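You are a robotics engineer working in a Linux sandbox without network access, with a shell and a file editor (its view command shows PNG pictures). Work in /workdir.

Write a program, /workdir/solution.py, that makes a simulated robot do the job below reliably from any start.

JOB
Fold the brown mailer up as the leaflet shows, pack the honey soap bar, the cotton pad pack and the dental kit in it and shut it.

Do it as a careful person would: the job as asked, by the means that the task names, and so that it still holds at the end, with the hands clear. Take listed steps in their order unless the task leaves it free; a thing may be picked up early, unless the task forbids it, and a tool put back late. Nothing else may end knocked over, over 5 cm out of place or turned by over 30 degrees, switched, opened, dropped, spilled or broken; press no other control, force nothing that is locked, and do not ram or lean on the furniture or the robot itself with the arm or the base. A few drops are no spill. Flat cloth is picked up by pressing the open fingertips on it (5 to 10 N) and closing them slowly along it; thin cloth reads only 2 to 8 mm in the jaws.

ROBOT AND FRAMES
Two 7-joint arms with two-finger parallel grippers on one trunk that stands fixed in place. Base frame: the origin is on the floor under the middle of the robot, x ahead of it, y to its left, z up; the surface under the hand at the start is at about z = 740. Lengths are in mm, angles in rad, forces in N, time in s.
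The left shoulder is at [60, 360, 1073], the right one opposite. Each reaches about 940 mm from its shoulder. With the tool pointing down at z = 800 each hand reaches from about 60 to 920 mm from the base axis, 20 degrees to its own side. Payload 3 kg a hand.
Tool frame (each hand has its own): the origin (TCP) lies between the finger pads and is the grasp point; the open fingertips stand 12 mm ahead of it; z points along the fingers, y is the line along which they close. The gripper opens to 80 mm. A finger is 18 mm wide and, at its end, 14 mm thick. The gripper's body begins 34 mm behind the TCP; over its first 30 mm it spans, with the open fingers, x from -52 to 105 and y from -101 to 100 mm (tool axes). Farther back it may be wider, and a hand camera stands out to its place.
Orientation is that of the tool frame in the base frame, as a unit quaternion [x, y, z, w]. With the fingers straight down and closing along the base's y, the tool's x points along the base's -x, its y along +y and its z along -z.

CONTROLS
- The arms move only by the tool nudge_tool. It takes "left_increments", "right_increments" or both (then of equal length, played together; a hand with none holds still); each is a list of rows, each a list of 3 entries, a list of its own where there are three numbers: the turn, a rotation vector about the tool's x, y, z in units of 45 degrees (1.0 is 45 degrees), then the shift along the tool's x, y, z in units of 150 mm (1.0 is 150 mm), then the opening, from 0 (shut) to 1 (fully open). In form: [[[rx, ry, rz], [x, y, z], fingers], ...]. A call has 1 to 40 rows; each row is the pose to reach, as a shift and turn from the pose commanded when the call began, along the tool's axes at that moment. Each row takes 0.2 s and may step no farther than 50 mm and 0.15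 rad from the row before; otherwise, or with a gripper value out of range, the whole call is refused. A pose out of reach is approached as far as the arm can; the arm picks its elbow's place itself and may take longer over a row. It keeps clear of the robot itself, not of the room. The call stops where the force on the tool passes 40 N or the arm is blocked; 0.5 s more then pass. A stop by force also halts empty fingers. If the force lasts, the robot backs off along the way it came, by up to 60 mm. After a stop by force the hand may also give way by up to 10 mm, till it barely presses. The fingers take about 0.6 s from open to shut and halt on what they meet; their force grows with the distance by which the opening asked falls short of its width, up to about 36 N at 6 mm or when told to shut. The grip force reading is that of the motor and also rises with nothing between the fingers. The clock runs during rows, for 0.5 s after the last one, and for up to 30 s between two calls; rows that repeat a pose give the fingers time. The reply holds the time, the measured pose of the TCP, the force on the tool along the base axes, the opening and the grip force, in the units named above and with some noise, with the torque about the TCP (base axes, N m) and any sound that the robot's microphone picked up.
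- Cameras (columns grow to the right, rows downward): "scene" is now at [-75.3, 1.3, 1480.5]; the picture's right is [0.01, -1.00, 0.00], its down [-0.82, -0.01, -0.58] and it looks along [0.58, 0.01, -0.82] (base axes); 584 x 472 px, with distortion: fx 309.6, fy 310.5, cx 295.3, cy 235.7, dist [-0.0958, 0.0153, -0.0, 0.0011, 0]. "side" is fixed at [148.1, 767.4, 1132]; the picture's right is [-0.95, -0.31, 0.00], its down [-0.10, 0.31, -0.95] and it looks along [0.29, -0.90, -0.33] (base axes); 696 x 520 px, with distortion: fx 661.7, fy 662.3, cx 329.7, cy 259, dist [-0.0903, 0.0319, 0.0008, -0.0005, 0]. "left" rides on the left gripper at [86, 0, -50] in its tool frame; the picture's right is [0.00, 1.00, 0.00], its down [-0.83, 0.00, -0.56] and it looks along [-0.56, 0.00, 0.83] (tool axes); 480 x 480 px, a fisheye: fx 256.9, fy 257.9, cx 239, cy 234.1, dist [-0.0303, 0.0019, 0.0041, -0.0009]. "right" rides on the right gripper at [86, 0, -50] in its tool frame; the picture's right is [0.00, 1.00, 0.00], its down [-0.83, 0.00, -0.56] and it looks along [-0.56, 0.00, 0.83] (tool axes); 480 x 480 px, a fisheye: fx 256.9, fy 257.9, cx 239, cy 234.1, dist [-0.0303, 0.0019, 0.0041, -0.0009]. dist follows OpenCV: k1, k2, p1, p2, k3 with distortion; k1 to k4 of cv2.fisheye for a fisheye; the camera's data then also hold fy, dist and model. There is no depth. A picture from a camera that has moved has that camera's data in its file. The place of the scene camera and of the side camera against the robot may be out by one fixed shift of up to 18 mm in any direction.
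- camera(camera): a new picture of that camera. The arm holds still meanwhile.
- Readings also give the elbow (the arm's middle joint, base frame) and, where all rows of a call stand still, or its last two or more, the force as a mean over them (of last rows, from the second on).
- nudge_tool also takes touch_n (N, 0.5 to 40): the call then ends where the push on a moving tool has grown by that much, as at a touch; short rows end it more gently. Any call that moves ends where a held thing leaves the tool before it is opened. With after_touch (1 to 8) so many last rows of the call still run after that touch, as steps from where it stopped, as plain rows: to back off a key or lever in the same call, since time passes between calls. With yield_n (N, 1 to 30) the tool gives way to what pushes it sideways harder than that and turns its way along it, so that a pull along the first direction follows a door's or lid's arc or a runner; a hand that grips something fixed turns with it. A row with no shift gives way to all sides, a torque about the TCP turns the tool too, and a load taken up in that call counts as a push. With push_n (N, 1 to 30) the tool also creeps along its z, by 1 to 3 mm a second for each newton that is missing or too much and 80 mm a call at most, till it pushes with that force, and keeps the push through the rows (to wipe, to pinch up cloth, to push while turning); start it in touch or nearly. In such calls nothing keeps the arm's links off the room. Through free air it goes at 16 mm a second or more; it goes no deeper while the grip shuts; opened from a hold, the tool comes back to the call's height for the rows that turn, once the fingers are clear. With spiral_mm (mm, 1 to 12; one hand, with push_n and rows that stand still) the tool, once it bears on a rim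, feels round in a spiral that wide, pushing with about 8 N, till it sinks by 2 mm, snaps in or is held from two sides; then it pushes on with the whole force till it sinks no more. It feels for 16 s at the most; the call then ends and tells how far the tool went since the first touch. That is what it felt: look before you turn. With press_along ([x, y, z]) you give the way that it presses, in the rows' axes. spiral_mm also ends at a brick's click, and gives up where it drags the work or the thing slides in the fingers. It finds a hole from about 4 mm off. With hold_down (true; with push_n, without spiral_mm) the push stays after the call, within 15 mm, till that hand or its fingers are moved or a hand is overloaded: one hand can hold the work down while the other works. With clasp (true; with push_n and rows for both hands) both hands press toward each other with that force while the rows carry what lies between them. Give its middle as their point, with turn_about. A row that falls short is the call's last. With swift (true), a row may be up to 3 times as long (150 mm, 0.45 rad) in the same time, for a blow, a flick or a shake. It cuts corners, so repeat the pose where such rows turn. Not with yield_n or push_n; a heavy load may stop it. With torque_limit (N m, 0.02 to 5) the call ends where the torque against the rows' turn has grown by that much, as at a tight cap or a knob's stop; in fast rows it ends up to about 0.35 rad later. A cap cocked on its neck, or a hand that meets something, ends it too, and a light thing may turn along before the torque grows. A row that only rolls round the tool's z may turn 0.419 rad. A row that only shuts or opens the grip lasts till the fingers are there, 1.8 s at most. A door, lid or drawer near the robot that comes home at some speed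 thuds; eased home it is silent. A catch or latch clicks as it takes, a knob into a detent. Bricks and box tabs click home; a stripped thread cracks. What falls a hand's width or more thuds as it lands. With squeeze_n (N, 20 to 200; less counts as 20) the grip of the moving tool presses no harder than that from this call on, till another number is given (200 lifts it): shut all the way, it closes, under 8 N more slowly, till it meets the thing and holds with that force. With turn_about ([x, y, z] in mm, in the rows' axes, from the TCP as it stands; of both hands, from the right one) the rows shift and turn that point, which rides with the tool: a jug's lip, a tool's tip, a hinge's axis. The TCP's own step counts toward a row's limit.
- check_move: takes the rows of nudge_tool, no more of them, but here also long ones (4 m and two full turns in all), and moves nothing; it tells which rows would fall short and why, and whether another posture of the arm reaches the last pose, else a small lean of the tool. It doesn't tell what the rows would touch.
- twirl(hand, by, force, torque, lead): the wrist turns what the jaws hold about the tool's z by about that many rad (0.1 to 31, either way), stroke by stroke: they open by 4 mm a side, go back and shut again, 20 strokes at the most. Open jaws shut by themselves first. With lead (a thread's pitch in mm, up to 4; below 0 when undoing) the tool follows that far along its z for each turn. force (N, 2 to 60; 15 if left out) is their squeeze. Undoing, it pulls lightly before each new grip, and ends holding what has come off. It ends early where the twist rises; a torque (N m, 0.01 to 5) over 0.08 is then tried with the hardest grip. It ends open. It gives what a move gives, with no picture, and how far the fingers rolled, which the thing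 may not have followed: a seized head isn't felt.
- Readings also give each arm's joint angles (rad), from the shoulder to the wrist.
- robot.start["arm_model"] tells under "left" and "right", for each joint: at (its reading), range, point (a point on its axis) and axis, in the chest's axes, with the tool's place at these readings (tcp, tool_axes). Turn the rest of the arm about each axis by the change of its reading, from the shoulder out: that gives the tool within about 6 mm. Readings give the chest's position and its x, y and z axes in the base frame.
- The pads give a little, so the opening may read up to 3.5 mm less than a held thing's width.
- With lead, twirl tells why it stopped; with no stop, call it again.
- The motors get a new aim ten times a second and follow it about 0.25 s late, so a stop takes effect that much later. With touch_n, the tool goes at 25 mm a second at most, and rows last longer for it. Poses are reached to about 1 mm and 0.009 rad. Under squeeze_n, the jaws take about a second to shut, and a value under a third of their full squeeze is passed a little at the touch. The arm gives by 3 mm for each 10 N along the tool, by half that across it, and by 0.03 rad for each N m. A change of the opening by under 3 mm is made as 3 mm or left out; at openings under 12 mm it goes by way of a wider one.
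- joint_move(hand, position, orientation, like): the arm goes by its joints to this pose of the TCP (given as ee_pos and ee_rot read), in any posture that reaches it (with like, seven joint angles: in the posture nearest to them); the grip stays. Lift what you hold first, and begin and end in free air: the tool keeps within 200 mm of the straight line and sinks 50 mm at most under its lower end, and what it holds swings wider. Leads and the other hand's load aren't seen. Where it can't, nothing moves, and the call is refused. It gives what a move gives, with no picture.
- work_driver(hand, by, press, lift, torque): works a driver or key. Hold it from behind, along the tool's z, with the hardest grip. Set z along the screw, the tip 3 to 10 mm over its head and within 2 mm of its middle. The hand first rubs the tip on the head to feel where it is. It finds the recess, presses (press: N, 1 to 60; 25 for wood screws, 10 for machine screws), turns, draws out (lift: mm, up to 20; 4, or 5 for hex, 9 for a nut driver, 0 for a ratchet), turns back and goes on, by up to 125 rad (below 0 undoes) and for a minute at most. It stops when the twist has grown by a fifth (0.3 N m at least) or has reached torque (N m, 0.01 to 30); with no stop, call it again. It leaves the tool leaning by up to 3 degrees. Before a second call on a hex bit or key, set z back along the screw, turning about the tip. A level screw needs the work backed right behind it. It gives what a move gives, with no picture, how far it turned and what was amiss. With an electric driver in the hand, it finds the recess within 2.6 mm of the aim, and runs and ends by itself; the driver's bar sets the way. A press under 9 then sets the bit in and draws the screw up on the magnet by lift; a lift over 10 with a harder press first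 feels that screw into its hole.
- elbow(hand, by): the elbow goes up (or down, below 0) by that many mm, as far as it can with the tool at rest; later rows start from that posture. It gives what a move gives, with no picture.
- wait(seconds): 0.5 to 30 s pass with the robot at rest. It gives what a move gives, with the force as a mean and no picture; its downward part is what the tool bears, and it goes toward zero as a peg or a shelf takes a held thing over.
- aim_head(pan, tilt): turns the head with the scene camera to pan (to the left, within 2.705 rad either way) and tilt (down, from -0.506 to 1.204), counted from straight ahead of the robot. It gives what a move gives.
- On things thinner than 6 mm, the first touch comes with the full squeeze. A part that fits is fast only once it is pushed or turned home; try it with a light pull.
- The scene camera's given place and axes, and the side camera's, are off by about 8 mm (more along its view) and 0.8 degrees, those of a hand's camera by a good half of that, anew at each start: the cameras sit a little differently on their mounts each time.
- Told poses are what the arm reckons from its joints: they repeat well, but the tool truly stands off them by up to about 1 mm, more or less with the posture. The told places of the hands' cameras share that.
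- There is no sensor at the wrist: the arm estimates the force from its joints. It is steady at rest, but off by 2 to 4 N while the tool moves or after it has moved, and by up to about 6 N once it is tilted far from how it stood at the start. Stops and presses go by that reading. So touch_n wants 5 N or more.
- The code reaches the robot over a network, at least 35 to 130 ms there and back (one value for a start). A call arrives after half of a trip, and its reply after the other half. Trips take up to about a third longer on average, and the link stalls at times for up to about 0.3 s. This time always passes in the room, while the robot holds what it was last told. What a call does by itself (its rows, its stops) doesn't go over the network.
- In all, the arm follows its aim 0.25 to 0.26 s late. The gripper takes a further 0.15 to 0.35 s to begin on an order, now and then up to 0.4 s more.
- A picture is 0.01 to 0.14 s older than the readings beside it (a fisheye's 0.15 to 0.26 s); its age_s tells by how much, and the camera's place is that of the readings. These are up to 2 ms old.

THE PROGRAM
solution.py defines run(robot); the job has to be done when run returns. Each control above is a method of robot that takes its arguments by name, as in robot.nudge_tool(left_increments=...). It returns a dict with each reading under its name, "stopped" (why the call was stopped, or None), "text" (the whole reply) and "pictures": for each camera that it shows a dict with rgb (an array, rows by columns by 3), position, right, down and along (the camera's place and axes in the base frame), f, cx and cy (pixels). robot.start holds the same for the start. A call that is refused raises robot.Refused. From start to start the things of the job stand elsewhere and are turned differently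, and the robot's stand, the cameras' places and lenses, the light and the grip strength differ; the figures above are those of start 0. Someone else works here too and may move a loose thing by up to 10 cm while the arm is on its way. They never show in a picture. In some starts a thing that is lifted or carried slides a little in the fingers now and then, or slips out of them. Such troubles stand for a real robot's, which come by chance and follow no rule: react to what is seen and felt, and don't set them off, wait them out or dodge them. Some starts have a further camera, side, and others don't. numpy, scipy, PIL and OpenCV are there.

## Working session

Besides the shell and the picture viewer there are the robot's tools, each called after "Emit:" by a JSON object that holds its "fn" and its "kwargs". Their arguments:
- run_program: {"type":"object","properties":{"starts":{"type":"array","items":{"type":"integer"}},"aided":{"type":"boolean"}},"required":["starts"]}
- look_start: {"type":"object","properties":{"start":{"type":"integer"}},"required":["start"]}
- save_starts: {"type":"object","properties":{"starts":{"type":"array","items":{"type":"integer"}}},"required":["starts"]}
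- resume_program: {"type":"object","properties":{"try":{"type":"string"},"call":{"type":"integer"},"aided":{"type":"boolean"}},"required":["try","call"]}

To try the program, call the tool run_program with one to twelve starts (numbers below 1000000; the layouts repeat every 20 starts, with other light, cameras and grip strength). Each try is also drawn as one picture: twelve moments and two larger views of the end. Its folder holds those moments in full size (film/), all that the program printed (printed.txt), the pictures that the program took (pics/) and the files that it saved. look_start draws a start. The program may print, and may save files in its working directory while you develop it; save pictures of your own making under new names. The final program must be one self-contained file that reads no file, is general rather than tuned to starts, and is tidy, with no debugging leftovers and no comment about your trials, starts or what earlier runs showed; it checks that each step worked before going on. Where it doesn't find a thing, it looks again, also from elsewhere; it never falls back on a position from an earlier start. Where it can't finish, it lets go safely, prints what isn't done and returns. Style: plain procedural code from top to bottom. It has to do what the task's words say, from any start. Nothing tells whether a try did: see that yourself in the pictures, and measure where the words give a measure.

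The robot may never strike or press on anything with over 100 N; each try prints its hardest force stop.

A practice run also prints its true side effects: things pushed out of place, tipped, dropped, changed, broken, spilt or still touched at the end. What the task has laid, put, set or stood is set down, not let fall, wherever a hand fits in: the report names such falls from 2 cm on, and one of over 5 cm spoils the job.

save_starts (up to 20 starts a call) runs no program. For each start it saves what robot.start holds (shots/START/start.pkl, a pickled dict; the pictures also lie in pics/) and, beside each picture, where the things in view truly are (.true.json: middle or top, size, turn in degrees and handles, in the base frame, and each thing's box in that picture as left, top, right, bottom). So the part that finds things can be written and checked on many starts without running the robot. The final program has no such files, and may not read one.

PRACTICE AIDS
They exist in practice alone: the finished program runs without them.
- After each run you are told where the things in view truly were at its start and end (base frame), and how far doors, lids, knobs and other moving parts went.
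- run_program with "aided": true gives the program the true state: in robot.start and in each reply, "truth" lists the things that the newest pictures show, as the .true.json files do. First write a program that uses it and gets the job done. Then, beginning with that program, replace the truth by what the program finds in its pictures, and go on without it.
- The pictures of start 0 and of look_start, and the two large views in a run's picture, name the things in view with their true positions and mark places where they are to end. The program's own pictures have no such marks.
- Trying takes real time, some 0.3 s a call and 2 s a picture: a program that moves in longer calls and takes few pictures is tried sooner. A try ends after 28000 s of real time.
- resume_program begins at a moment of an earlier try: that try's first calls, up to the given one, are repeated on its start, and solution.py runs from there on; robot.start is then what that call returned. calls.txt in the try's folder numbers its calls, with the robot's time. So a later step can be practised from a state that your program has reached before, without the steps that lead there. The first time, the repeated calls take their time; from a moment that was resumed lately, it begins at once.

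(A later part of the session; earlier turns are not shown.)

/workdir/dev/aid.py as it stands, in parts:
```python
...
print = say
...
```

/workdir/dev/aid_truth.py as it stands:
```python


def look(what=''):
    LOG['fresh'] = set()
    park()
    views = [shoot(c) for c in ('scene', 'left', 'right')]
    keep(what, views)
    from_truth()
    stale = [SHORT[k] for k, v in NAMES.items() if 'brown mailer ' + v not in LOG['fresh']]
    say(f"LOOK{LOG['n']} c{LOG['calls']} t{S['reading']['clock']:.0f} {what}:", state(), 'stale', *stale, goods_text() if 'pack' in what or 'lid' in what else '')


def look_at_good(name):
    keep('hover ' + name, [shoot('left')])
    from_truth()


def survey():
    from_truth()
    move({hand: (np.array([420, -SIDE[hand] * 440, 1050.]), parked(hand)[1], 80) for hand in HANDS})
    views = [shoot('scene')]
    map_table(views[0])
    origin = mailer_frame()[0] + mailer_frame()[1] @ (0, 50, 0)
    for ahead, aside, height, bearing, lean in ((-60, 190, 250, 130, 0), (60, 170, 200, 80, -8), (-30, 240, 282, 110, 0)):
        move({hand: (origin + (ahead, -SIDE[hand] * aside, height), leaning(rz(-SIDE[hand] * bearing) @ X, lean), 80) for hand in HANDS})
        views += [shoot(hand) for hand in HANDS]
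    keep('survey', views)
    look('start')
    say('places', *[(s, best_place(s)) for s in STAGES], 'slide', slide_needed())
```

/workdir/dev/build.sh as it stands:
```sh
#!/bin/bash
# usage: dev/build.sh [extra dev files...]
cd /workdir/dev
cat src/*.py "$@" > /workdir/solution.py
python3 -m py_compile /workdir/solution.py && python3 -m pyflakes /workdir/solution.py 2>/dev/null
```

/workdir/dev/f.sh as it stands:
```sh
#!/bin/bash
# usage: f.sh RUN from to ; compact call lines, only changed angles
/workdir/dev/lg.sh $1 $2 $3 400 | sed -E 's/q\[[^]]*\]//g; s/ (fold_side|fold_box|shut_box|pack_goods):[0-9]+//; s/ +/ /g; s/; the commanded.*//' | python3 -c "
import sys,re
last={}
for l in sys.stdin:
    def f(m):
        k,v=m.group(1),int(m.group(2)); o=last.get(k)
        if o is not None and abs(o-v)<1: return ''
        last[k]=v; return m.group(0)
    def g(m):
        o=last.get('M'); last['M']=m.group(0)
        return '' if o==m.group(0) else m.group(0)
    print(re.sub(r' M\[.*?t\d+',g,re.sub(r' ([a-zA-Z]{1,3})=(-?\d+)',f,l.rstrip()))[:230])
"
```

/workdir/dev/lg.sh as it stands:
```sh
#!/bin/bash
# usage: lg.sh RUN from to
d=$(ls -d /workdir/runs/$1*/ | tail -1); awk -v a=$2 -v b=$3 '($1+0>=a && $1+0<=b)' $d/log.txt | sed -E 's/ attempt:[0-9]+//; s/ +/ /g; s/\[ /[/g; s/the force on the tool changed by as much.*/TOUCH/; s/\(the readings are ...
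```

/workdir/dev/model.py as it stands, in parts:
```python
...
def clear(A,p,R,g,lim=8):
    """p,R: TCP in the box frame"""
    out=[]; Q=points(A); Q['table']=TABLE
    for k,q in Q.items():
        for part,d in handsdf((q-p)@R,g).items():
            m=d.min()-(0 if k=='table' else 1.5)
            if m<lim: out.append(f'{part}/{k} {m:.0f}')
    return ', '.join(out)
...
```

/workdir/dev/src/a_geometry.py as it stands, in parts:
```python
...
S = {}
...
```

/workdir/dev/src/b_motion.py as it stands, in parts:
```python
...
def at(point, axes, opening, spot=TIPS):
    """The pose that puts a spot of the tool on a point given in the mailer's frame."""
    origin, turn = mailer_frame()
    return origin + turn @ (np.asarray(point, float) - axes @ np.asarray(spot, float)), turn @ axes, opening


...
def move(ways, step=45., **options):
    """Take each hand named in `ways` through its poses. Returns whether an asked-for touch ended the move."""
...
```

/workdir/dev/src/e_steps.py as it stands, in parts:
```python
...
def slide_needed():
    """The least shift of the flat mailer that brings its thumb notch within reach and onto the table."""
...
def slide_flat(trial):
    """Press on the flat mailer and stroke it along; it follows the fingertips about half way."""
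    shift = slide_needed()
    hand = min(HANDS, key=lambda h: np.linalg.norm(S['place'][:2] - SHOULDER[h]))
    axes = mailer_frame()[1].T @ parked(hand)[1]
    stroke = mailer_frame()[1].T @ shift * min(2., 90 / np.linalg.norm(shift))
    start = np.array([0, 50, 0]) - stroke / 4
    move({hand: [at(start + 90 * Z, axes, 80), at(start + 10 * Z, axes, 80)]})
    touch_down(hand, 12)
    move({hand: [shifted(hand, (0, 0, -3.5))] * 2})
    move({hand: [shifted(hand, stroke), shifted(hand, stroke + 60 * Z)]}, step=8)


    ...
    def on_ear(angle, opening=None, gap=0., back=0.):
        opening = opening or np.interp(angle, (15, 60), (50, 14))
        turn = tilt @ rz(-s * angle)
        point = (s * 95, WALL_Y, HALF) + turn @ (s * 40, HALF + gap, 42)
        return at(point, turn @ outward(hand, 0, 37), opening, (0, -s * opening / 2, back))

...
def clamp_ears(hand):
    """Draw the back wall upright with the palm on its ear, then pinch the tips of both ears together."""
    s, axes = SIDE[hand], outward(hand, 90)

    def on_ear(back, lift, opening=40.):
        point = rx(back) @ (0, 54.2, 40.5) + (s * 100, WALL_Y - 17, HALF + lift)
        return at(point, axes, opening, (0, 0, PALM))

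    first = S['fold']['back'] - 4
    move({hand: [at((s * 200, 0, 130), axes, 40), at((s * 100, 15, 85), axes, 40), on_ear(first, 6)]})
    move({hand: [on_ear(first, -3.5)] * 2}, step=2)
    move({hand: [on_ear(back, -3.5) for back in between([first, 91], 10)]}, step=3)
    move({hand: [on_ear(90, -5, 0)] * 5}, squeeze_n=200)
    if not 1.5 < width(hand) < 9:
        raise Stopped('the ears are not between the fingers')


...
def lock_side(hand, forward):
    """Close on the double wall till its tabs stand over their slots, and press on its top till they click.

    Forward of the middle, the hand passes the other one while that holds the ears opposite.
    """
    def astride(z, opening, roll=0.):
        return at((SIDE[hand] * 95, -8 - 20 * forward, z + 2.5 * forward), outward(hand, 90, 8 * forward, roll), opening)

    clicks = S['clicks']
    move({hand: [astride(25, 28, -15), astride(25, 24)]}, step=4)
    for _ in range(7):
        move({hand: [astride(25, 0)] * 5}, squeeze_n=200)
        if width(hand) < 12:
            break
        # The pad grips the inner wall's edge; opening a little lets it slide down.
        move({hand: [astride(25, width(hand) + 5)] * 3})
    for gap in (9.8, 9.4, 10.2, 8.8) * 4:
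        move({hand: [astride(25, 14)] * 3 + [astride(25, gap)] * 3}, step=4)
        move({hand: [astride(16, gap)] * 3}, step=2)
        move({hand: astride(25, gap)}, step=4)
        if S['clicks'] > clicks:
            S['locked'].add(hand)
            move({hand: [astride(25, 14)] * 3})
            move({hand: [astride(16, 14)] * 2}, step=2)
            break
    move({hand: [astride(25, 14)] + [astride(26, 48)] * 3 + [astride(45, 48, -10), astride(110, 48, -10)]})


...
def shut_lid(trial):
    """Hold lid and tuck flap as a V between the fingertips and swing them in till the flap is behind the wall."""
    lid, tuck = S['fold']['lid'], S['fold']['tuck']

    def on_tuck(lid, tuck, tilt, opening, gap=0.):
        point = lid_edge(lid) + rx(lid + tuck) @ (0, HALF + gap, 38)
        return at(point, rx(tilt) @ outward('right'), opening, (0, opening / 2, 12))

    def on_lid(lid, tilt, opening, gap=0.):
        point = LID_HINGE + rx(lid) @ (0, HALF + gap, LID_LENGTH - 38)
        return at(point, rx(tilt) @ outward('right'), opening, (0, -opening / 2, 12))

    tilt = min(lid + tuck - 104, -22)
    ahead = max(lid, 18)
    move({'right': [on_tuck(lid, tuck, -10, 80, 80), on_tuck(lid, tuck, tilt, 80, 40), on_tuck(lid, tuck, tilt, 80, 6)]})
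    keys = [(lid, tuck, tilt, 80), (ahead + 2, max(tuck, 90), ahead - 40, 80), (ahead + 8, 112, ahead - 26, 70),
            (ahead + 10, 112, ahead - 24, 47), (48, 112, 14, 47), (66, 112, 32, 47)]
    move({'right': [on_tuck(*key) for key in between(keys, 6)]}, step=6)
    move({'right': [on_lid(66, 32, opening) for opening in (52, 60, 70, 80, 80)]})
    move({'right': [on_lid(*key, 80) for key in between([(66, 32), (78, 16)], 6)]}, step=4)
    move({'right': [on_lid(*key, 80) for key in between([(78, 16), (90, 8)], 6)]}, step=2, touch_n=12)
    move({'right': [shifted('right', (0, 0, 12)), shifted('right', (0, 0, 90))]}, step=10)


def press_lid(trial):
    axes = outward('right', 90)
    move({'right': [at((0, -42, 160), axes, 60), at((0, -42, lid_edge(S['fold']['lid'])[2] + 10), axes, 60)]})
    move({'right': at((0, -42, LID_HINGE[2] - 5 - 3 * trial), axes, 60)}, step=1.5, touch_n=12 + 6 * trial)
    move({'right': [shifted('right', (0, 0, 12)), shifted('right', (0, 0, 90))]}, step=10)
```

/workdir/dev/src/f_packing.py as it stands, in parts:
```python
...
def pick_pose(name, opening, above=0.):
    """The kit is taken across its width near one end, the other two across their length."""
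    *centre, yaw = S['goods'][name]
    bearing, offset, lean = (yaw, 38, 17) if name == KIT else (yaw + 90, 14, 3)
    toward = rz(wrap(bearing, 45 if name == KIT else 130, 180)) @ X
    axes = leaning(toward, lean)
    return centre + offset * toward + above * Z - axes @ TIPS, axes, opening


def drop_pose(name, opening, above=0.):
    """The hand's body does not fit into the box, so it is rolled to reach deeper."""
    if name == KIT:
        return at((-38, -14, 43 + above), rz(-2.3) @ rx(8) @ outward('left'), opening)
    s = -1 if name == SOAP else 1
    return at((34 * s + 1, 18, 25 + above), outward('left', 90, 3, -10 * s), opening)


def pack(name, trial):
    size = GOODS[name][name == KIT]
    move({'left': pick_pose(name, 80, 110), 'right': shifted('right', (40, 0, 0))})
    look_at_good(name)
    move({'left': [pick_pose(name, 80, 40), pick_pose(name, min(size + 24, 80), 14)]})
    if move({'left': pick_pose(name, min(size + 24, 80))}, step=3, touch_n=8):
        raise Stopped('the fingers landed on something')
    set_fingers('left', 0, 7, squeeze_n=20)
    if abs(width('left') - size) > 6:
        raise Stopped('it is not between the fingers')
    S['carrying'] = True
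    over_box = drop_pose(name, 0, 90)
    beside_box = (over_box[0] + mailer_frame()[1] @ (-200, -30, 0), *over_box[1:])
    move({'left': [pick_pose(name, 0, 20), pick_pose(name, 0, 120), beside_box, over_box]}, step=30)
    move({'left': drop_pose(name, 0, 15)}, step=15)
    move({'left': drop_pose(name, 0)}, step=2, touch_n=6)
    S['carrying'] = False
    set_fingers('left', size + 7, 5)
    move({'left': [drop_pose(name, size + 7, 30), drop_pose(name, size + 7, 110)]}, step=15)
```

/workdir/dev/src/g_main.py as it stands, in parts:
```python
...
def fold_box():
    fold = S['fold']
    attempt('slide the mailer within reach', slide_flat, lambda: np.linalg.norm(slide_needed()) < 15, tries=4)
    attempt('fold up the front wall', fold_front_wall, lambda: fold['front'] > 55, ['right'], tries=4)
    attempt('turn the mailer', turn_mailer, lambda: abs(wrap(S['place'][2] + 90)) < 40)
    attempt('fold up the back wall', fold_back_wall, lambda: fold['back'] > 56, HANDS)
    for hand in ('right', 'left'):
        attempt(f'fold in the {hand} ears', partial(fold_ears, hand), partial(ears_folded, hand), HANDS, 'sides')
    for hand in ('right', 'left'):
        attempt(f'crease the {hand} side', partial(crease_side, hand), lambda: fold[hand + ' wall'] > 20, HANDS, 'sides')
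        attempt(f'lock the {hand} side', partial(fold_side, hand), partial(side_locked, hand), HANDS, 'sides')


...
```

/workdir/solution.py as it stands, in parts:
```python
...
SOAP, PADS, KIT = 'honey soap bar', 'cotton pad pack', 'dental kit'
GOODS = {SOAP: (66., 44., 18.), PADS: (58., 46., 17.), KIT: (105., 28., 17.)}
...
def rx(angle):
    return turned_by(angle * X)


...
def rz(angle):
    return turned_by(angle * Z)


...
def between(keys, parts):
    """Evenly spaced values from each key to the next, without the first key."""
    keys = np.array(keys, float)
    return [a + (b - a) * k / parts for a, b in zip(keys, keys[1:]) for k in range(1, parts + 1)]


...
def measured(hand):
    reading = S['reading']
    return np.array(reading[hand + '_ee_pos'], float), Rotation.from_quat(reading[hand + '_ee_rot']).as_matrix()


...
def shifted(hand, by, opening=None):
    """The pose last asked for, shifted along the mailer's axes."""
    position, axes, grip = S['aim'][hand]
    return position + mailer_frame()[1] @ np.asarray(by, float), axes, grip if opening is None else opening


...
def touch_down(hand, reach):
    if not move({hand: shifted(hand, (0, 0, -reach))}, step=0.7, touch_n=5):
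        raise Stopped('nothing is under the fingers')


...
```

```bash
cd /workdir
python3 - <<'P'
import re
p='dev/src/e_steps.py'; s=open(p).read()
a=s.index("    for gap in (9.8, 9.4"); b=s.index("    move({hand: [astride(25, 14)] + [astride(26, 48)]")
s=s[:a]+'''    for squeeze in (20, 20, 200) * 3:
        move({hand: [astride(25, 14)] * 4})
        move({hand: [astride(25, 0)] * 7}, squeeze_n=squeeze)
        move({hand: [astride(18, 0)] * 3 + [astride(15, 0)] * 3 + [astride(22, 0)] * 2}, step=1.5)
        move({hand: [astride(23, 13)] * 4})
        move({hand: [astride(16, 13)] * 3 + [astride(25, 13)]}, step=2)
        if S['clicks'] > clicks:
            S['locked'].add(hand)
            break
'''+s[b:]
s=s.replace('''    first = S['fold']['back'] - 4
    move({hand: [at((s * 200, 0, 130), axes, 40), at((s * 100, 15, 85), axes, 40), on_ear(first, 6)]})''','''    first = np.interp(S['fold']['back'], (40, 76, 86), (36, 72, 90))
    move({hand: [at((s * 200, -10, 130), axes, 40), on_ear(first, 60), on_ear(first, 6)]})''')
open(p,'w').write(s)
P
grep -n "raise_lid\|shut_lid\|press_lid" runs/070_start12/log.txt | head -1; grep -E "raise_lid|shut_lid|press_lid|## " runs/070_start12/log.txt | tail -22 | sed -E 's/q\[[^]]*\]//g; s/ +/ /g; s/ [lr](fe|be|o|t|i)=[-0-9]+//g; s/; the commanded.*//' | cut -c1-210; for r in 066_start2 066_start3; do grep -E "raise_lid|shut_lid|press_lid" runs/$r/log.txt | sed -E 's/q\[[^]]*\]//g; s/ +/ /g; s/ [lr](fe|be|o|t|i)=[-0-9]+//g; s/; the commanded.*//' | cut -c1-190 | head -16; done
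```

```text
143:164 t737 raise_lid:916 |l [  1 -68  40] F[3 2 3] w70 q[-0.9  0.   0.2  1.5] |r [  0 143 165] F[ 1 -1 -2] w80 q[-1.7 -0.9  1.5 -0.6] F=90 B=90 L=-44 T=41 lfe=90 lbe=90 lo=90 lt=89 li=91 lg=92 rfe=90 rbe=90 ro=90 rt=80 ri=100 rg=92 M[439, -129, 741] y-86 t0 
## LOOK1 c37 t443 lock the right side: F=87 B=87 M[497, -170, 741] y-86 t0 stale F B L lo rbe 
## LOOK2 c49 t470 crease the left side: F=90 B=88 M[499, -168, 741] y-86 t0 stale F B L rbe ri 
## LOOK3 c72 t519 lock the left side: F=89 B=89 M[499, -169, 741] y-86 t0 stale F B L lbe rbe 
## LOOK4 c89 t559 bend the lid back: F=90 B=90 L=-42 T=52 M[440, -130, 741] y-86 t0 stale F B L T rbe soap[-352 88 13]y-12t0 pad[-384 11 12]y-19t0 kit[-412 -57 12]y-25t0
## LOOK6 c105 t591 pack the honey soap bar: F=90 B=90 L=-42 T=52 M[440, -130, 741] y-86 t0 stale F B L T rbe soap[-34 32 12]y0t0 pad[-384 11 12]y-19t0 kit[-412 -57 12]y-25t0
## LOOK8 c120 t620 pack the cotton pad pack: F=90 B=90 L=-42 T=52 M[440, -129, 741] y-86 t0 stale F B L T rbe soap[-37 32 12]y1t0 pad[38 31 11]y-1t0 kit[-411 -57 12]y-25t0
## LOOK10 c135 t647 pack the dental kit: F=90 B=90 L=-42 T=52 M[440, -129, 741] y-86 t0 stale F B L T rbe soap[-37 32 12]y1t0 pad[38 31 11]y-1t0 kit[ -4 -13 11]y1t0
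## LOOK11 c149 t688 fold the right wing: F=90 B=90 L=-44 T=41 rg=92 M[438, -129, 741] y-86 t0 stale F B L T rbe 
## LOOK12 c162 t726 fold the left wing: F=90 B=90 L=-44 T=41 lg=92 rg=92 M[439, -129, 741] y-86 t0 stale F B L T rbe 
164 t737 raise_lid:916 |l [ 1 -68 40] F[3 2 3] w70 |r [ 0 143 165] F[ 1 -1 -2] w80 F=90 B=90 L=-44 T=41 lg=92 rg=92 M[439, -129, 741] y-86 t0 
165 t742 raise_lid:918 |l [ 1 -68 40] F[3 2 2] w70 |r [ -1 71 121] F[0 1 1] w80 F=91 B=91 L=-37 T=116 lg=92 rg=92 M[437, -126, 741] y-85 t0 
166 t751 raise_lid:920 |l [ 1 -68 40] F[2 2 2] w70 |r [ 0 71 121] F[0 1 1] w80 F=91 B=91 L=-37 T=116 lg=92 rg=92 M[437, -126, 741] y-85 t0 
167 t756 raise_lid:921 |l [ 1 -68 40] F[4 0 2] w70 |r [ 0 -15 134] F[ 0 0 -1] w80 F=91 B=91 L=21 T=69 lg=92 rg=92 M[438, -126, 744] y-86 t2 
168 t764 raise_lid:922 |l [ 1 -68 40] F[4 0 2] w70 |r [ 0 -15 134] F[ 0 0 -1] w80 F=91 B=91 L=21 T=69 lg=92 rg=92 M[438, -126, 744] y-86 t2 
169 t766 raise_lid:923 |l [ 1 -68 40] F[3 1 2] w70 |r [ 1 18 135] F[ 1 -1 0] w80 F=91 B=91 L=7 T=79 lg=92 rg=92 M[437, -126, 741] y-86 t0 
170 t769 raise_lid:924 |l [ 1 -167 135] F[3 2 1] w70 |r [ 0 25 224] F[ 1 -1 0] w80 F=91 B=91 L=5 T=69 lg=92 rg=92 M[437, -126, 741] y-86 t0 
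## LOOK13 c175 t774 raise the lid: F=91 B=91 L=5 T=69 lg=92 rg=92 M[437, -126, 741] y-86 t0 stale F B L rbe ri soap[-38 33 12]y1t0 pad[39 29 11]y0t0 kit[ -4 -11 11]y1t0
380 t882 raise_lid:917 |l [ 0 -68 39] F[ 0 1 -1] w71 |r [ -1 142 167] F[ 2 -1 -1] w80 F=90 B=90 L=-43 T=42 lg=93 rg=92 M[438, -130, 741] y-86 t0 
381 t888 raise_lid:919 |l [ 0 -68 39] F[1 2 1] w71 |r [ -1 71 123] F[ 2 -1 2] w80 F=91 B=91 L=-37 T=115 lg=93 rg=92 M[435, -127, 741] y-86 t0 
382 t896 raise_lid:921 |l [ 0 -68 39] F[1 2 1] w71 |r [ -1 71 122] F[2 0 2] w80 F=91 B=91 L=-37 T=115 lg=93 rg=92 M[435, -127, 741] y-86 t0 
383 t901 raise_lid:922 |l [ 0 -68 39] F[ 1 1 -1] w71 |r [ -1 -15 135] F[ 1 0 -2] w80 F=91 B=91 L=21 T=68 lg=93 rg=92 M[437, -128, 744] y-86 t3 
384 t910 raise_lid:923 |l [ 0 -68 39] F[ 1 2 -1] w71 |r [ -1 -15 135] F[ 1 0 -2] w80 F=91 B=91 L=21 T=68 lg=93 rg=92 M[437, -128, 744] y-86 t3 
385 t912 raise_lid:924 |l [ 0 -68 39] F[ 1 3 -1] w71 |r [ -1 18 135] F[ 2 -3 -3] w80 F=91 B=91 L=7 T=79 lg=93 rg=92 M[436, -128, 741] y-86 t0 
386 t915 raise_lid:925 |l [ 0 -167 134] F[-2 0 -1] w71 |r [ -1 26 225] F[ 3 -1 -1] w80 F=91 B=91 L=5 T=68 lg=93 rg=92 M[436, -128, 741] y-86 t0 
392 t923 shut_lid:943 |r [ -1 47 175] F[ 1 0 -1] w80 F=91 B=91 L=5 T=68 lg=93 rg=92 M[436, -128, 741] y-86 t0 
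393 t931 shut_lid:946 |r [ -1 -27 95] F[ 6 2 26] w50 F=91 B=91 L=58 T=104 lg=93 rg=92 M[443, -128, 743] y-86 t1 
394 t933 shut_lid:947 |r [ 0 -43 77] F[ 3 -1 1] w80 F=91 B=91 L=65 T=68 lg=93 rg=92 M[437, -129, 741] y-86 t0 
395 t934 shut_lid:948 |r [ -1 -45 87] F[ 1 -1 2] w80 F=91 B=91 L=58 T=66 lg=93 rg=92 M[430, -128, 741] y-87 t0 !! stopped in row 6 (right hand): the force on the tool passed its limit at 40 
406 t951 shut_lid:943 |r [ 0 0 150] F[ 0 -1 -1] w80 F=91 B=91 L=30 T=66 lg=93 rg=92 M[406, -130, 741] y-86 t0 
407 t958 shut_lid:946 |r [ 0 -28 87] F[ 4 -3 3] w47 F=91 B=91 L=70 T=76 lg=93 rg=92 M[428, -128, 741] y-86 t0 
408 t960 shut_lid:947 |r [ 0 -44 77] F[ 2 -1 0] w80 F=91 B=91 L=69 T=68 lg=93 rg=92 M[421, -129, 741] y-87 t0 
409 t962 shut_lid:948 |r [ -1 -54 73] F[0 0 1] w80 F=91 B=91 L=78 T=68 lg=93 rg=92 M[418, -129, 741] y-88 t0 
410 t963 shut_lid:949 |r [ 0 -56 66] F[ 5 -3 9] w80 F=91 B=91 L=86 T=51 lg=93 rg=92 M[417, -130, 741] y-88 t0 
331 t799 raise_lid:917 |l [ 0 -68 38] F[-1 -1 -2] w70 |r [ 0 144 168] F[-1 2 -1] w79 F=90 B=90 L=-43 T=41 lg=94 rg=92 M[477, -130, 741] y-86 t0 
332 t804 raise_lid:919 |l [ 0 -68 39] F[ 0 0 -1] w70 |r [ 1 73 123] F[3 2 0] w79 F=91 B=91 L=-38 T=115 lg=94 rg=92 M[475, -127, 741] y-86 t0 
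333 t813 raise_lid:921 |l [ 0 -68 38] F[ 0 0 -1] w70 |r [ 0 73 123] F[ 2 3 -1] w79 F=91 B=91 L=-38 T=115 lg=94 rg=92 M[475, -127, 741] y-86 t0 
334 t818 raise_lid:922 |l [ 0 -68 38] F[ 0 -1 -1] w70 |r [ 0 -13 136] F[ 0 5 -1] w79 F=91 B=91 L=20 T=68 lg=94 rg=92 M[476, -127, 744] y-86 t3 
335 t826 raise_lid:923 |l [ 0 -68 38] F[ 0 -1 -1] w70 |r [ 0 -13 136] F[ 0 5 -1] w79 F=91 B=91 L=20 T=68 lg=94 rg=92 M[476, -127, 744] y-86 t3 
336 t828 raise_lid:924 |l [ 0 -68 38] F[ 0 0 -1] w70 |r [ 0 20 136] F[ 1 1 -1] w79 F=91 B=91 L=6 T=80 lg=94 rg=92 M[475, -127, 741] y-86 t0 
337 t831 raise_lid:925 |l [ -1 -167 133] F[-1 0 0] w70 |r [ 0 28 226] F[ 0 3 -1] w79 F=91 B=91 L=5 T=67 lg=94 rg=92 M[475, -127, 741] y-86 t0 
344 t843 shut_lid:943 |r [ 0 49 176] F[2 0 0] w79 F=91 B=91 L=5 T=67 lg=94 rg=92 M[475, -127, 741] y-86 t0 
345 t851 shut_lid:946 |r [ 0 -25 95] F[ 2 9 26] w50 F=91 B=91 L=58 T=103 lg=94 rg=92 M[485, -127, 742] y-86 t1 
346 t852 shut_lid:947 |r [ 0 -42 78] F[1 5 1] w80 F=91 B=91 L=65 T=68 lg=94 rg=92 M[479, -128, 741] y-87 t0 
347 t854 shut_lid:948 |r [ -1 -45 86] F[ 3 13 31] w81 F=91 B=91 L=61 T=62 lg=94 rg=92 M[478, -128, 741] y-87 t0 
348 t855 shut_lid:949 |r [ 0 -44 87] F[0 2 0] w80 F=91 B=91 L=58 T=64 lg=94 rg=92 M[471, -129, 741] y-87 t0 !! stopped in row 2 (right hand): the force on the tool passed its limit at 44 N (
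359 t871 shut_lid:943 |r [ 0 1 151] F[ 3 -1 -2] w80 F=91 B=91 L=30 T=64 lg=94 rg=92 M[447, -130, 741] y-86 t0 
360 t878 shut_lid:946 |r [ -1 -28 86] F[2 2 0] w47 F=91 B=91 L=70 T=74 lg=94 rg=92 M[470, -128, 741] y-86 t0 
361 t880 shut_lid:947 |r [ 0 -44 77] F[-1 2 0] w80 F=91 B=91 L=69 T=68 lg=94 rg=92 M[464, -129, 741] y-87 t0 
362 t882 shut_lid:948 |r [ -1 -53 73] F[ 0 2 -1] w80 F=91 B=91 L=79 T=67 lg=94 rg=92 M[461, -129, 741] y-87 t0 
```

```bash
cd /workdir; cat dev/t_map.py | head -40; dev/f.sh 066_start2 14 50 | cut -c1-200 | head -30; grep -h "pack" runs/070_start12/log.txt | sed -E 's/q\[[^]]*\]//g; s/ +/ /g; s/ [lr](fe|be|o|t|i)=[-0-9]+//g; s/; the commanded.*//' | cut -c1-170 | tail -14
```

```text
import sys,pickle,json; sys.path.insert(0,'/workdir')
import numpy as np, cv2
import solution as s
from solution import *
import builtins; print=builtins.print
class R:
    def __init__(s,d): s.d=d
    def camera(s,camera): return s.d
ims=[]
for k in map(int,sys.argv[1:]):
    d=pickle.load(open(f'shots/{k}/start.pkl','rb'))
    s.note=s._note
    S.update(robot=R(d),clicks=0,table=740.,mount={c:np.zeros(6) for c in ('scene','left','right')})
    m=json.load(open(f'shots/{k}/pics/000_scene.true.json'))['things'][0]
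    S['place']=np.array([*m['centre'][:2],m['yaw']])
    v=shoot('scene'); map_table(v)
    im=np.nan_to_num(sample(v['rgb'].astype(np.float32),project(v,map_points())))
    im[S['clear']<0]=im[S['clear']<0]*.5+(127,0,0); im[S['inside']<0]*=.4
    print(k,S['place'],*[best_place(x) for x in STAGES],slide_needed())
    ims.append(im[::-1,::-1].astype(np.uint8))
rows=[np.hstack(ims[i:i+4]) for i in range(0,len(ims),4)]
cv2.imwrite('/tmp/o.png',np.vstack(rows)[...,::-1])
16 t18 slide_flat:560 |r [9 39 10] F[1 -2 -1] w80 M[403, -296, 741] y-85 t0
17 t21 touch_down:260 slide_flat:561 |r [9 39 4] F[2 -1 -1] w80 !! stopped in row 14 (right hand): TOUCH
18 t22 slide_flat:562 |r [9 39 4] F[2 -3 7] w80
19 t23 slide_flat:563 |r [4 46 4] F[2 -2 -1] w80 M[406, -292, 741] y-85 t0 !! stopped in row 3 (right hand): the force on the tool passed its limit at 40 N
20 t24 withdraw:310 |r [4 46 4] F[1 -2 -2] w80 M[406, -292, 742] y-85 t0
21 t26 withdraw:310 |r [4 46 4] F[1 -2 -2] w80
22 t28 withdraw:310 |r [4 46 4] F[1 -2 -2] w80
23 t30 withdraw:310 |r [5 45 73] F[1 0 -2] w80
24 t31 withdraw:310 |r [5 45 73] F[1 0 -2] w80
25 t35 withdraw:310
26 t37 park:280 look:1182
30 t40 slide_flat:560 |r [5 39 10] F[2 -1 -1] w80
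31 t43 touch_down:260 slide_flat:561 |r [4 39 4] F[1 -3 -1] w80 !! stopped in row 12 (right hand): TOUCH
32 t44 slide_flat:562 |r [4 39 4] F[1 -5 7] w80 M[406, -292, 741] y-85 t0
33 t45 slide_flat:563 |r [3 44 4] F[2 0 -2] w80 M[409, -291, 742] y-85 t0 !! stopped in row 3 (right hand): the force on the tool passed its limit at 40 N
34 t47 withdraw:310 |r [3 44 4] F[2 0 -2] w80
35 t48 withdraw:310 |r [3 44 4] F[2 0 -2] w80
36 t50 withdraw:310 |r [3 44 4] F[2 0 -2] w80
37 t52 withdraw:310 |r [4 44 73] F[3 -1 -2] w80
38 t53 withdraw:310 |r [4 44 73] F[3 -1 -2] w80
39 t57 withdraw:310
40 t60 park:280 look:1182
44 t63 slide_flat:560 |r [4 39 10] F[1 -1 -2] w80
45 t66 touch_down:260 slide_flat:561 |r [4 39 4] F[2 0 -1] w80 !! stopped in row 12 (right hand): TOUCH
46 t67 slide_flat:562 |r [4 39 3] F[3 -3 7] w80 M[409, -291, 741] y-85 t0
47 t68 slide_flat:563 |r [3 44 4] F[0 -1 -1] w80 !! stopped in row 2 (right hand): the force on the tool passed its limit at 40 N
48 t69 withdraw:310 |r [3 43 4] F[1 -1 -2] w80
49 t71 withdraw:310 |r [3 43 4] F[1 -1 -2] w80
50 t73 withdraw:310 |r [3 43 4] F[1 -1 -2] w80
113 t610 pack:999 |l [36 19 29] F[2 1 6] w56 F=90 B=90 L=-42 T=52 M[440, -130, 741] y-86 t0 
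114 t613 set_fingers:252 pack:1001 |l [36 18 30] F[1 0 4] w65 F=90 B=90 L=-42 T=52 M[440, -129, 741] y-86 t0 
115 t616 pack:1002 |l [ 36 18 136] F[0 1 1] w65 F=90 B=90 L=-42 T=52 M[440, -129, 741] y-86 t0 
## LOOK8 c120 t620 pack the cotton pad pack: F=90 B=90 L=-42 T=52 M[440, -129, 741] y-86 t0 stale F B L T rbe soap[-37 32 12]y1t0 pad[38 31 11]y-1t0 kit[-411 -57 12]y-25t
121 t623 pack:986 |l [-445 -42 121] F[ 0 -1 0] w79 F=90 B=90 L=-42 T=52 M[440, -129, 741] y-86 t0 
123 t625 pack:988 |l [-444 -42 26] F[-1 1 0] w54 F=90 B=90 L=-42 T=52 M[440, -129, 741] y-86 t0 
124 t626 pack:989 |l [-444 -42 12] F[ 0 -1 0] w51 F=90 B=90 L=-42 T=52 M[440, -129, 741] y-86 t0 
125 t630 set_fingers:252 pack:991 |l [-445 -42 12] F[ 0 -1 0] w28 F=90 B=90 L=-42 T=52 M[440, -129, 741] y-86 t0 
126 t635 pack:997 |l [-37 -14 133] F[-1 1 1] w28 F=90 B=90 L=-42 T=52 M[440, -129, 741] y-86 t0 
127 t637 pack:998 |l [-37 -14 58] F[0 1 1] w28 F=90 B=90 L=-42 T=52 M[440, -129, 741] y-86 t0 
128 t640 pack:999 |l [-37 -13 43] F[0 1 2] w28 F=90 B=90 L=-42 T=52 M[440, -129, 741] y-86 t0 
129 t642 set_fingers:252 pack:1001 |l [-37 -13 44] F[0 1 3] w34 F=90 B=90 L=-42 T=52 M[440, -130, 741] y-86 t0 
130 t644 pack:1002 |l [-38 -14 154] F[ 1 -1 1] w34 F=90 B=90 L=-42 T=52 M[440, -129, 741] y-86 t0 
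## LOOK10 c135 t647 pack the dental kit: F=90 B=90 L=-42 T=52 M[440, -129, 741] y-86 t0 stale F B L T rbe soap[-37 32 12]y1t0 pad[38 31 11]y-1t0 kit[ -4 -13 11]y1t0
```

```bash
cd /workdir; dev/build.sh aid.py aid_truth.py; python3 dev/t_map.py $(seq 0 19) | sed -E 's/ +/ /g'
```

```text
Traceback (most recent call last):
  File "/workdir/dev/t_map.py", line 16, in <module>
    v=shoot('scene'); map_table(v)
  File "/workdir/solution.py", line 323, in shoot
    view['hands'] = [(*measured(hand), width(hand)) for hand in HANDS]
                       ~~~~~~~~^^^^^^
  File "/workdir/solution.py", line 138, in measured
    reading = S['reading']
              ~^^^^^^^^^^^
KeyError: 'reading'
```

```bash
cd /workdir; sed -i "s/S.update(robot=R(d),clicks=0/S.update(reading=d,robot=R(d),clicks=0/" dev/t_map.py; python3 dev/t_map.py $(seq 0 19) | sed -E 's/ +/ /g; s/\. / /g; s/\.\]/]/g'
```

```text
0 [ 403 -194 -76] [ 430 -180 -86] [ 500 -210 -86] [ 420 -150 -86] [ 440 -120 -86] [0 0 0]
1 [ 409 -166 -62] [ 430 -210 -86] [ 510 -190 -86] [ 440 -170 -86] [ 440 -120 -86] [0 0 0]
2 [ 403 -296 -85] [ 430 -270 -86] [ 490 -260 -86] [ 420 -230 -86] [ 440 -130 -86] [20 20 0]
3 [ 557 -254 -83] [ 450 -190 -86] [ 500 -240 -81] [ 490 -180 -86] [ 470 -130 -86] [0 0 0]
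4 [ 509 -272 -71] [ 430 -190 -86] [ 460 -210 -81] [ 440 -210 -86] [ 440 -130 -86] [0 0 0]
5 [ 519 -173 -116] [ 450 -170 -86] [ 490 -170 -86] [ 440 -130 -86] [ 440 -120 -86] [0 0 0]
6 [ 553 -140 -65] [ 450 -170 -86] [ 490 -170 -86] [ 450 -140 -86] [ 450 -120 -86] [0 0 0]
7 [ 587 -199 142] [ 450 -230 -86] [ 510 -230 -86] [ 450 -200 -86] [ 450 -120 -86] [-10 10 0]
8 [ 452 -193 -95] [ 450 -200 -86] [ 490 -190 -86] [ 470 -170 -86] [ 440 -120 -86] [0 0 0]
9 [ 530 -153 -162] [ 450 -180 -86] [ 490 -180 -86] [ 440 -160 -86] [ 440 -120 -86] [0 0 0]
10 [471 -48 -88] [ 450 -170 -86] [ 490 -170 -86] [ 440 -130 -86] [ 440 -120 -86] [0 0 0]
11 [ 511 -179 -110] [ 440 -170 -86] [ 490 -180 -86] [ 460 -150 -86] [ 460 -110 -86] [0 0 0]
12 [ 475 -120 143] [ 430 -130 -86] [ 490 -170 -86] [ 440 -130 -86] [ 440 -120 -86] [0 0 0]
13 [ 430 -127 -110] [ 420 -180 -86] [ 490 -170 -86] [ 440 -130 -86] [ 440 -120 -86] [0 0 0]
14 [ 459 -182 -101] [ 450 -170 -86] [ 480 -170 -86] [ 440 -130 -86] [ 440 -120 -86] [0 0 0]
15 [ 509 -188 -111] [ 450 -240 -86] [ 490 -240 -86] [ 450 -130 -86] [ 440 -120 -86] [ 10 -10 0]
16 [ 506 -288 -90] [ 440 -290 -81] [ 490 -290 -86] [ 420 -220 -86] [ 420 -160 -86] [0 0 0]
17 [ 493 -246 -80] [ 450 -220 -86] [ 510 -210 -86] [ 440 -190 -86] [ 440 -120 -86] [0 0 0]
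18 [ 505 -161 -86] [ 450 -170 -86] [ 505 -161 -86] [ 440 -140 -86] [ 440 -120 -86] [0 0 0]
19 [ 499 -199 -103] [ 450 -220 -86] [ 490 -220 -86] [ 430 -190 -86] [ 440 -120 -86] [-10 0 0]
```

```bash
cd /workdir; grep -h "pack:99[89]\|pack:100[01]" runs/070_start12/log.txt runs/066_start3/log.txt | sed -E 's/q\[[^]]*\]//g; s/ +/ /g; s/ [lr](fe|be|o|t|i)=[-0-9]+//g; s/; the commanded.*//; s/ F=.*t[0-9]//' | cut -c1-150 | head -20; cat dev/t_clear.py; sed -n 1,200p dev/model.py | head -70
```

```text
97 t580 pack:998 |l [-32 18 41] F[1 0 1] w66 
98 t582 pack:999 |l [-32 18 26] F[0 0 0] w66 
99 t584 set_fingers:252 pack:1001 |l [-32 18 26] F[0 0 1] w73 
112 t608 pack:998 |l [36 18 40] F[1 0 3] w56 
113 t610 pack:999 |l [36 19 29] F[2 1 6] w56 
114 t613 set_fingers:252 pack:1001 |l [36 18 30] F[1 0 4] w65 
127 t637 pack:998 |l [-37 -14 58] F[0 1 1] w28 
128 t640 pack:999 |l [-37 -13 43] F[0 1 2] w28 
129 t642 set_fingers:252 pack:1001 |l [-37 -13 44] F[0 1 3] w34 
253 t628 pack:998 |l [-32 18 115] F[-1 0 0] w66 
254 t630 pack:999 |l [-32 18 40] F[-2 1 0] w66 
255 t633 pack:1000 |l [-33 18 24] F[-1 1 0] w66 
268 t657 pack:998 |l [ 35 18 115] F[-2 1 0] w56 
269 t659 pack:999 |l [36 18 40] F[-1 1 0] w56 
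270 t662 pack:1000 |l [35 18 29] F[-1 0 1] w56 !! stopped in row 8 (left hand): the force on the tool changed by as much as was asked
283 t684 pack:998 |l [-38 -14 132] F[-2 1 -1] w28 
284 t686 pack:999 |l [-38 -14 57] F[-1 0 -1] w28 
285 t688 pack:1000 |l [-38 -14 42] F[-1 0 -1] w28 
import sys; sys.path.insert(0,'/workdir/dev')
from dry import *
import model as M
KEY={'front':'F','back':'B','lid':'L','tuck':'T'}
for h in ('left','right'):
    for a,b in (('front ear','fe'),('back ear','be'),('wall','o'),('top','t'),('inner','i'),('wing','w')): KEY[f'{h} {a}']=h[0]+b
def clearance(r,h,over={},lim=6,skip=()):
    o,T=G['mailer_frame'](r[3]); p,R,g=r[2][h]; A={KEY[k]:v for k,v in r[4].items() if k in KEY}; A.update(over)
    t=M.clear(A,T.T@(p-o),T.T@R,max(g,3),lim)
    return np.rint(T.T@(p+R@G['TIPS']-o)),', '.join(x for x in t.split(', ') if x and x.split('/')[1].split()[0] not in skip)
if __name__=='__main__':
    rec=play(*CASES[18])
    rs=[r for r in rec if r[0]==sys.argv[1] and r[1] in sys.argv[2].split(',')]
    over=eval(sys.argv[4]) if len(sys.argv)>4 else {}
    for i,r in list(enumerate(rs))[::2]:
        p,t=clearance(r,sys.argv[3],over,skip=sys.argv[5:])
        if t: print(i,p,t)
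import numpy as np, cv2
from scipy.spatial.transform import Rotation as Rot
def rot(a,d): return Rot.from_rotvec(np.asarray(a,float)*np.radians(d)).as_matrix()
def rect(x0,x1,y0,y1): return [(x0,y0),(x1,y0),(x1,y1),(x0,y1)]
PAN={'M':(None,None,None,rect(-98,98,-57.5,57.5)),
 'F':('M',(0,-57.5),(0,-1),rect(-95,95,-122.5,-57.5)),'B':('M',(0,57.5),(0,1),rect(-95,95,57.5,122.4)),
 'L':('B',(0,122.4),(0,1),rect(-87,87,122.4,234)),'T':('L',(0,234),(0,1),[(-81,234),(81,234),(81,275),(75,287),(63,292.5),(-63,292.5),(-75,287),(-81,275)])}
for s,n in ((-1,'l'),(1,'r')):
    m=lambda P,t=1:[(s*x,t*y) for x,y in P]
    ear=[(95,60),(148,60),(148,103),(123,120),(95,121)]
    PAN[n+'fe']=('F',(s*95,0),(s,0),m(ear,-1)); PAN[n+'be']=('B',(s*95,0),(s,0),m(ear))
    PAN[n+'o']=('M',(s*98.3,0),(s,0),m(rect(98.3,163.3,-58,58))); PAN[n+'t']=(n+'o',(s*163.3,0),(s,0),m(rect(163.3,170.1,-56,56)))
    PAN[n+'i']=(n+'t',(s*170.1,0),(s,0),m([(170.1,-54),(232,-51),(232,51),(170.1,54)]))
    PAN[n+'w']=('L',(s*87,0),(s,0),m([(87,125),(106,131),(123,141),(135,156),(141,173),(141,207),(87,227)]))
def frames(A):
    T={'M':(np.eye(3),np.zeros(3))}
    for k,(par,hp,u,_) in PAN.items():
        if par is None: continue
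        Q=rot(np.cross([u[0],u[1],0],[0,0,1]),A.get(k,0)); h=np.array([hp[0],hp[1],1.5]); R,t=T[par]
        T[k]=(R@Q,R@(h-Q@h)+t)
    return T
def fill(P,d=3):
    P=np.array(P,np.float32); o=[]
    for a,b in zip(P,np.roll(P,-1,0)):
        n=int(np.linalg.norm(b-a)/1.5)+1; o+=[a+(b-a)*i/n for i in range(n)]
    for x in np.arange(P[:,0].min(),P[:,0].max(),d):
        for y in np.arange(P[:,1].min(),P[:,1].max(),d):
            if cv2.pointPolygonTest(P,(float(x),float(y)),False)>0: o.append((x,y))
    o=np.array(o); return np.c_[o,np.full(len(o),1.5)]
PTS={k:fill(v[3]) for k,v in PAN.items()}
def points(A):
    return {k:PTS[k]@R.T+t for k,(R,t) in frames(A).items()}
def sbox(p,lo,hi):
    d=np.maximum(lo-p,p-hi); return np.linalg.norm(np.maximum(d,0),axis=1)+np.minimum(d.max(1),0)
def handsdf(p,g):
    o={}; z=p[:,2]; n=len(p); c=lambda *a:np.column_stack([np.broadcast_to(v,n) for v in a])
    t=np.interp(z,[-34,-5,12],[27,15,13]); w=np.interp(z,[-34,12],[10.5,9])
    o['f+']=sbox(p,c(-w,g/2,-34),c(w,g/2+t,12)); o['f-']=sbox(p,c(-w,-g/2-t,-34),c(w,-g/2,12))
    b=np.interp(z,[-80,-34],[32,20]); o['body']=sbox(p,c(-b,-101,-100),c(b,101,-34))
    o['bbox']=sbox(p,c(-52,-16,-88),c(-20,16,-50)); o['cam']=np.minimum(sbox(p,c(75,-12,-88),c(105,12,-50)),sbox(p,c(0,-12,-100),c(90,12,-80)))
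    o['wrist']=np.maximum(np.hypot(p[:,0],p[:,1])-48,np.maximum(z+100,-300-z))
    return o
TABLE=np.array([(x,y,0.) for x in range(-450,451,6) for y in range(-350,400,6)])
def clear(A,p,R,g,lim=8):
    """p,R: TCP in the box frame"""
    out=[]; Q=points(A); Q['table']=TABLE
    for k,q in Q.items():
        for part,d in handsdf((q-p)@R,g).items():
            m=d.min()-(0 if k=='table' else 1.5)
            if m<lim: out.append(f'{part}/{k} {m:.0f}')
    return ', '.join(out)
def touch(A,key,p,R,g,lo=0,hi=180):
    """least angle of one panel at which it is clear of the hand, searched down from hi"""
    for a in np.arange(hi,lo-1,-2):
        Rr,t=frames({**A,key:a})[key]
        if min(d.min() for d in handsdf((PTS[key]@Rr.T+t-p)@R,g).values())<1.5: return a+2
    return None
```

```bash
cd /workdir; python3 - <<'P'
p='dev/src/f_packing.py'; s=open(p).read()
s=s.replace("(yaw, 38, 17) if name == KIT","(yaw, 38, 15) if name == KIT")
s=s.replace("centre + offset * toward + above * Z","centre + offset * toward + (above + 1.5) * Z")
s=s.replace("at((-38, -14, 43 + above), rz(-2.3) @ rx(8)","at((-38, -14, 37 + above), rz(-2.6) @ rx(10)")
open(p,'w').write(s)
p='dev/src/e_steps.py'; s=open(p).read()
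a=s.index("    tilt = min(lid + tuck - 104, -22)"); b=s.index("def press_lid")
s=s[:a]+'''    def vee(lid, tuck):
        half = 90 - tuck / 2
        return lid, tuck, lid - half, 2 * (38 * np.sin(np.radians(half)) + 1.3)

    tilt = min(lid + tuck - 104, -22)
    ahead = max(lid, 18)
    move({'right': [on_tuck(lid, tuck, -10, 80, 80), on_tuck(lid, tuck, tilt, 80, 40), on_tuck(lid, tuck, tilt, 80, 6)]})
    keys = [(lid, tuck, tilt, 80), (ahead + 2, max(tuck, 90), ahead - 40, 80), (ahead + 8, 112, ahead - 26, 70),
            vee(ahead + 10, 112), vee(ahead + 14, 126), vee(48, 126), vee(57, 126), vee(66, 126)]
    for a, b in zip(keys, keys[1:]):
        move({'right': [on_tuck(*key) for key in between([a, b], 5)]}, step=6)
    for keys in ([(66, 39, 37), (66, 30, 42), (66, 24, 52)], [(66, 24, 52), (67, 19, 66), (68, 16, 80)]):
        move({'right': [on_lid(*key) for key in between(keys, 3)]}, step=4)
    move({'right': [on_lid(*key, 80) for key in between([(68, 16), (78, 14)], 5)]}, step=4)
    move({'right': [on_lid(*key, 80) for key in between([(78, 14), (90, 8)], 6)]}, step=2, touch_n=12)
    move({'right': [shifted('right', (0, 0, 12)), shifted('right', (0, 0, 90))]}, step=10)


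'''+s[b:]
s=s.replace('''    touch_down(hand, 12)
    move({hand: [shifted(hand, (0, 0, -3.5))] * 2})
    move({hand: [shifted(hand, stroke), shifted(hand, stroke + 60 * Z)]}, step=8)''','''    touch_down(hand, 12)
    move({hand: shifted(hand, stroke)}, step=2.5, push_n=6)
    S['aim'][hand] = (*measured(hand), 80.)
    move({hand: shifted(hand, 60 * Z)}, step=8)''')
open(p,'w').write(s)
P
dev/build.sh aid.py aid_truth.py
cat > /tmp/k.py <<'P'
import sys; sys.path.insert(0,'/workdir'); sys.path.insert(0,'/workdir/dev')
from solution import *
import builtins; print=builtins.print
import model as M
S.update(place=np.zeros(3),table=0.)
A=dict(F=90,B=90,lo=90,ro=90,lt=88,rt=88,li=92,ri=92,lfe=90,rfe=90,lbe=90,rbe=90)
for L in (-42,-38,-34):
  for name in GOODS:
    p,R,g=drop_pose(name,GOODS[name][name==KIT]+7)
    print(L,name,M.clear({**A,'L':L,'T':52},p,R,g,8))
P
python3 /tmp/k.py
```

```text
-42 honey soap bar bbox/L 5, f+/lt 6, f+/li 6
-42 cotton pad pack bbox/L 5, f-/rt 8, f-/ri 8
-42 dental kit f-/F -5, body/F 8, body/L 5
-38 honey soap bar bbox/L 3, f+/lt 6, f+/li 6
-38 cotton pad pack bbox/L 3, f-/rt 8, f-/ri 8
-38 dental kit f-/F -5, body/F 8, body/L 3
-34 honey soap bar bbox/L 2, f+/lt 6, f+/li 6
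-34 cotton pad pack bbox/L 2, f-/rt 8, f-/ri 8
-34 dental kit f-/F -5, body/F 8, body/L 0
```

```bash
cd /workdir; python3 - <<'P'
p='dev/src/f_packing.py'; s=open(p).read()
s=s.replace("(yaw, 38, 15) if name == KIT","(yaw, 38, 17) if name == KIT")
s=s.replace("at((-38, -14, 37 + above), rz(-2.6) @ rx(10)","at((-38, -13, 40.5 + above), rz(-2.3) @ rx(8)")
s=s.replace("size + 7","size + 6")
open(p,'w').write(s)
p='dev/src/g_main.py'; s=open(p).read()
s=s.replace("""    attempt('slide the mailer within reach', slide_flat, lambda: np.linalg.norm(slide_needed()) < 15, tries=4)
""","""    attempt('slide the mailer within reach', slide_flat, lambda: np.linalg.norm(slide_needed()) < 15, tries=2)
""")
open(p,'w').write(s)
P
dev/build.sh aid.py aid_truth.py; sed -i 's/+7)/+6)/' /tmp/k.py; python3 /tmp/k.py | grep kit; python3 dev/dry.py 2>&1 | tail -8 | cut -c1-200
cat > dev/_x.py <<'P'


_attempt0 = attempt


def attempt(what, *a, **k):
    try:
        _attempt0(what, *a, **k)
    except Unfinished:
        if 'slide' not in what:
            raise
P
dev/build.sh aid.py aid_truth.py _x.py
```

```text
-42 dental kit f-/F 0, body/L 3
-38 dental kit f-/F 0, body/L 1
-34 dental kit f-/F 0, body/L -2
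```

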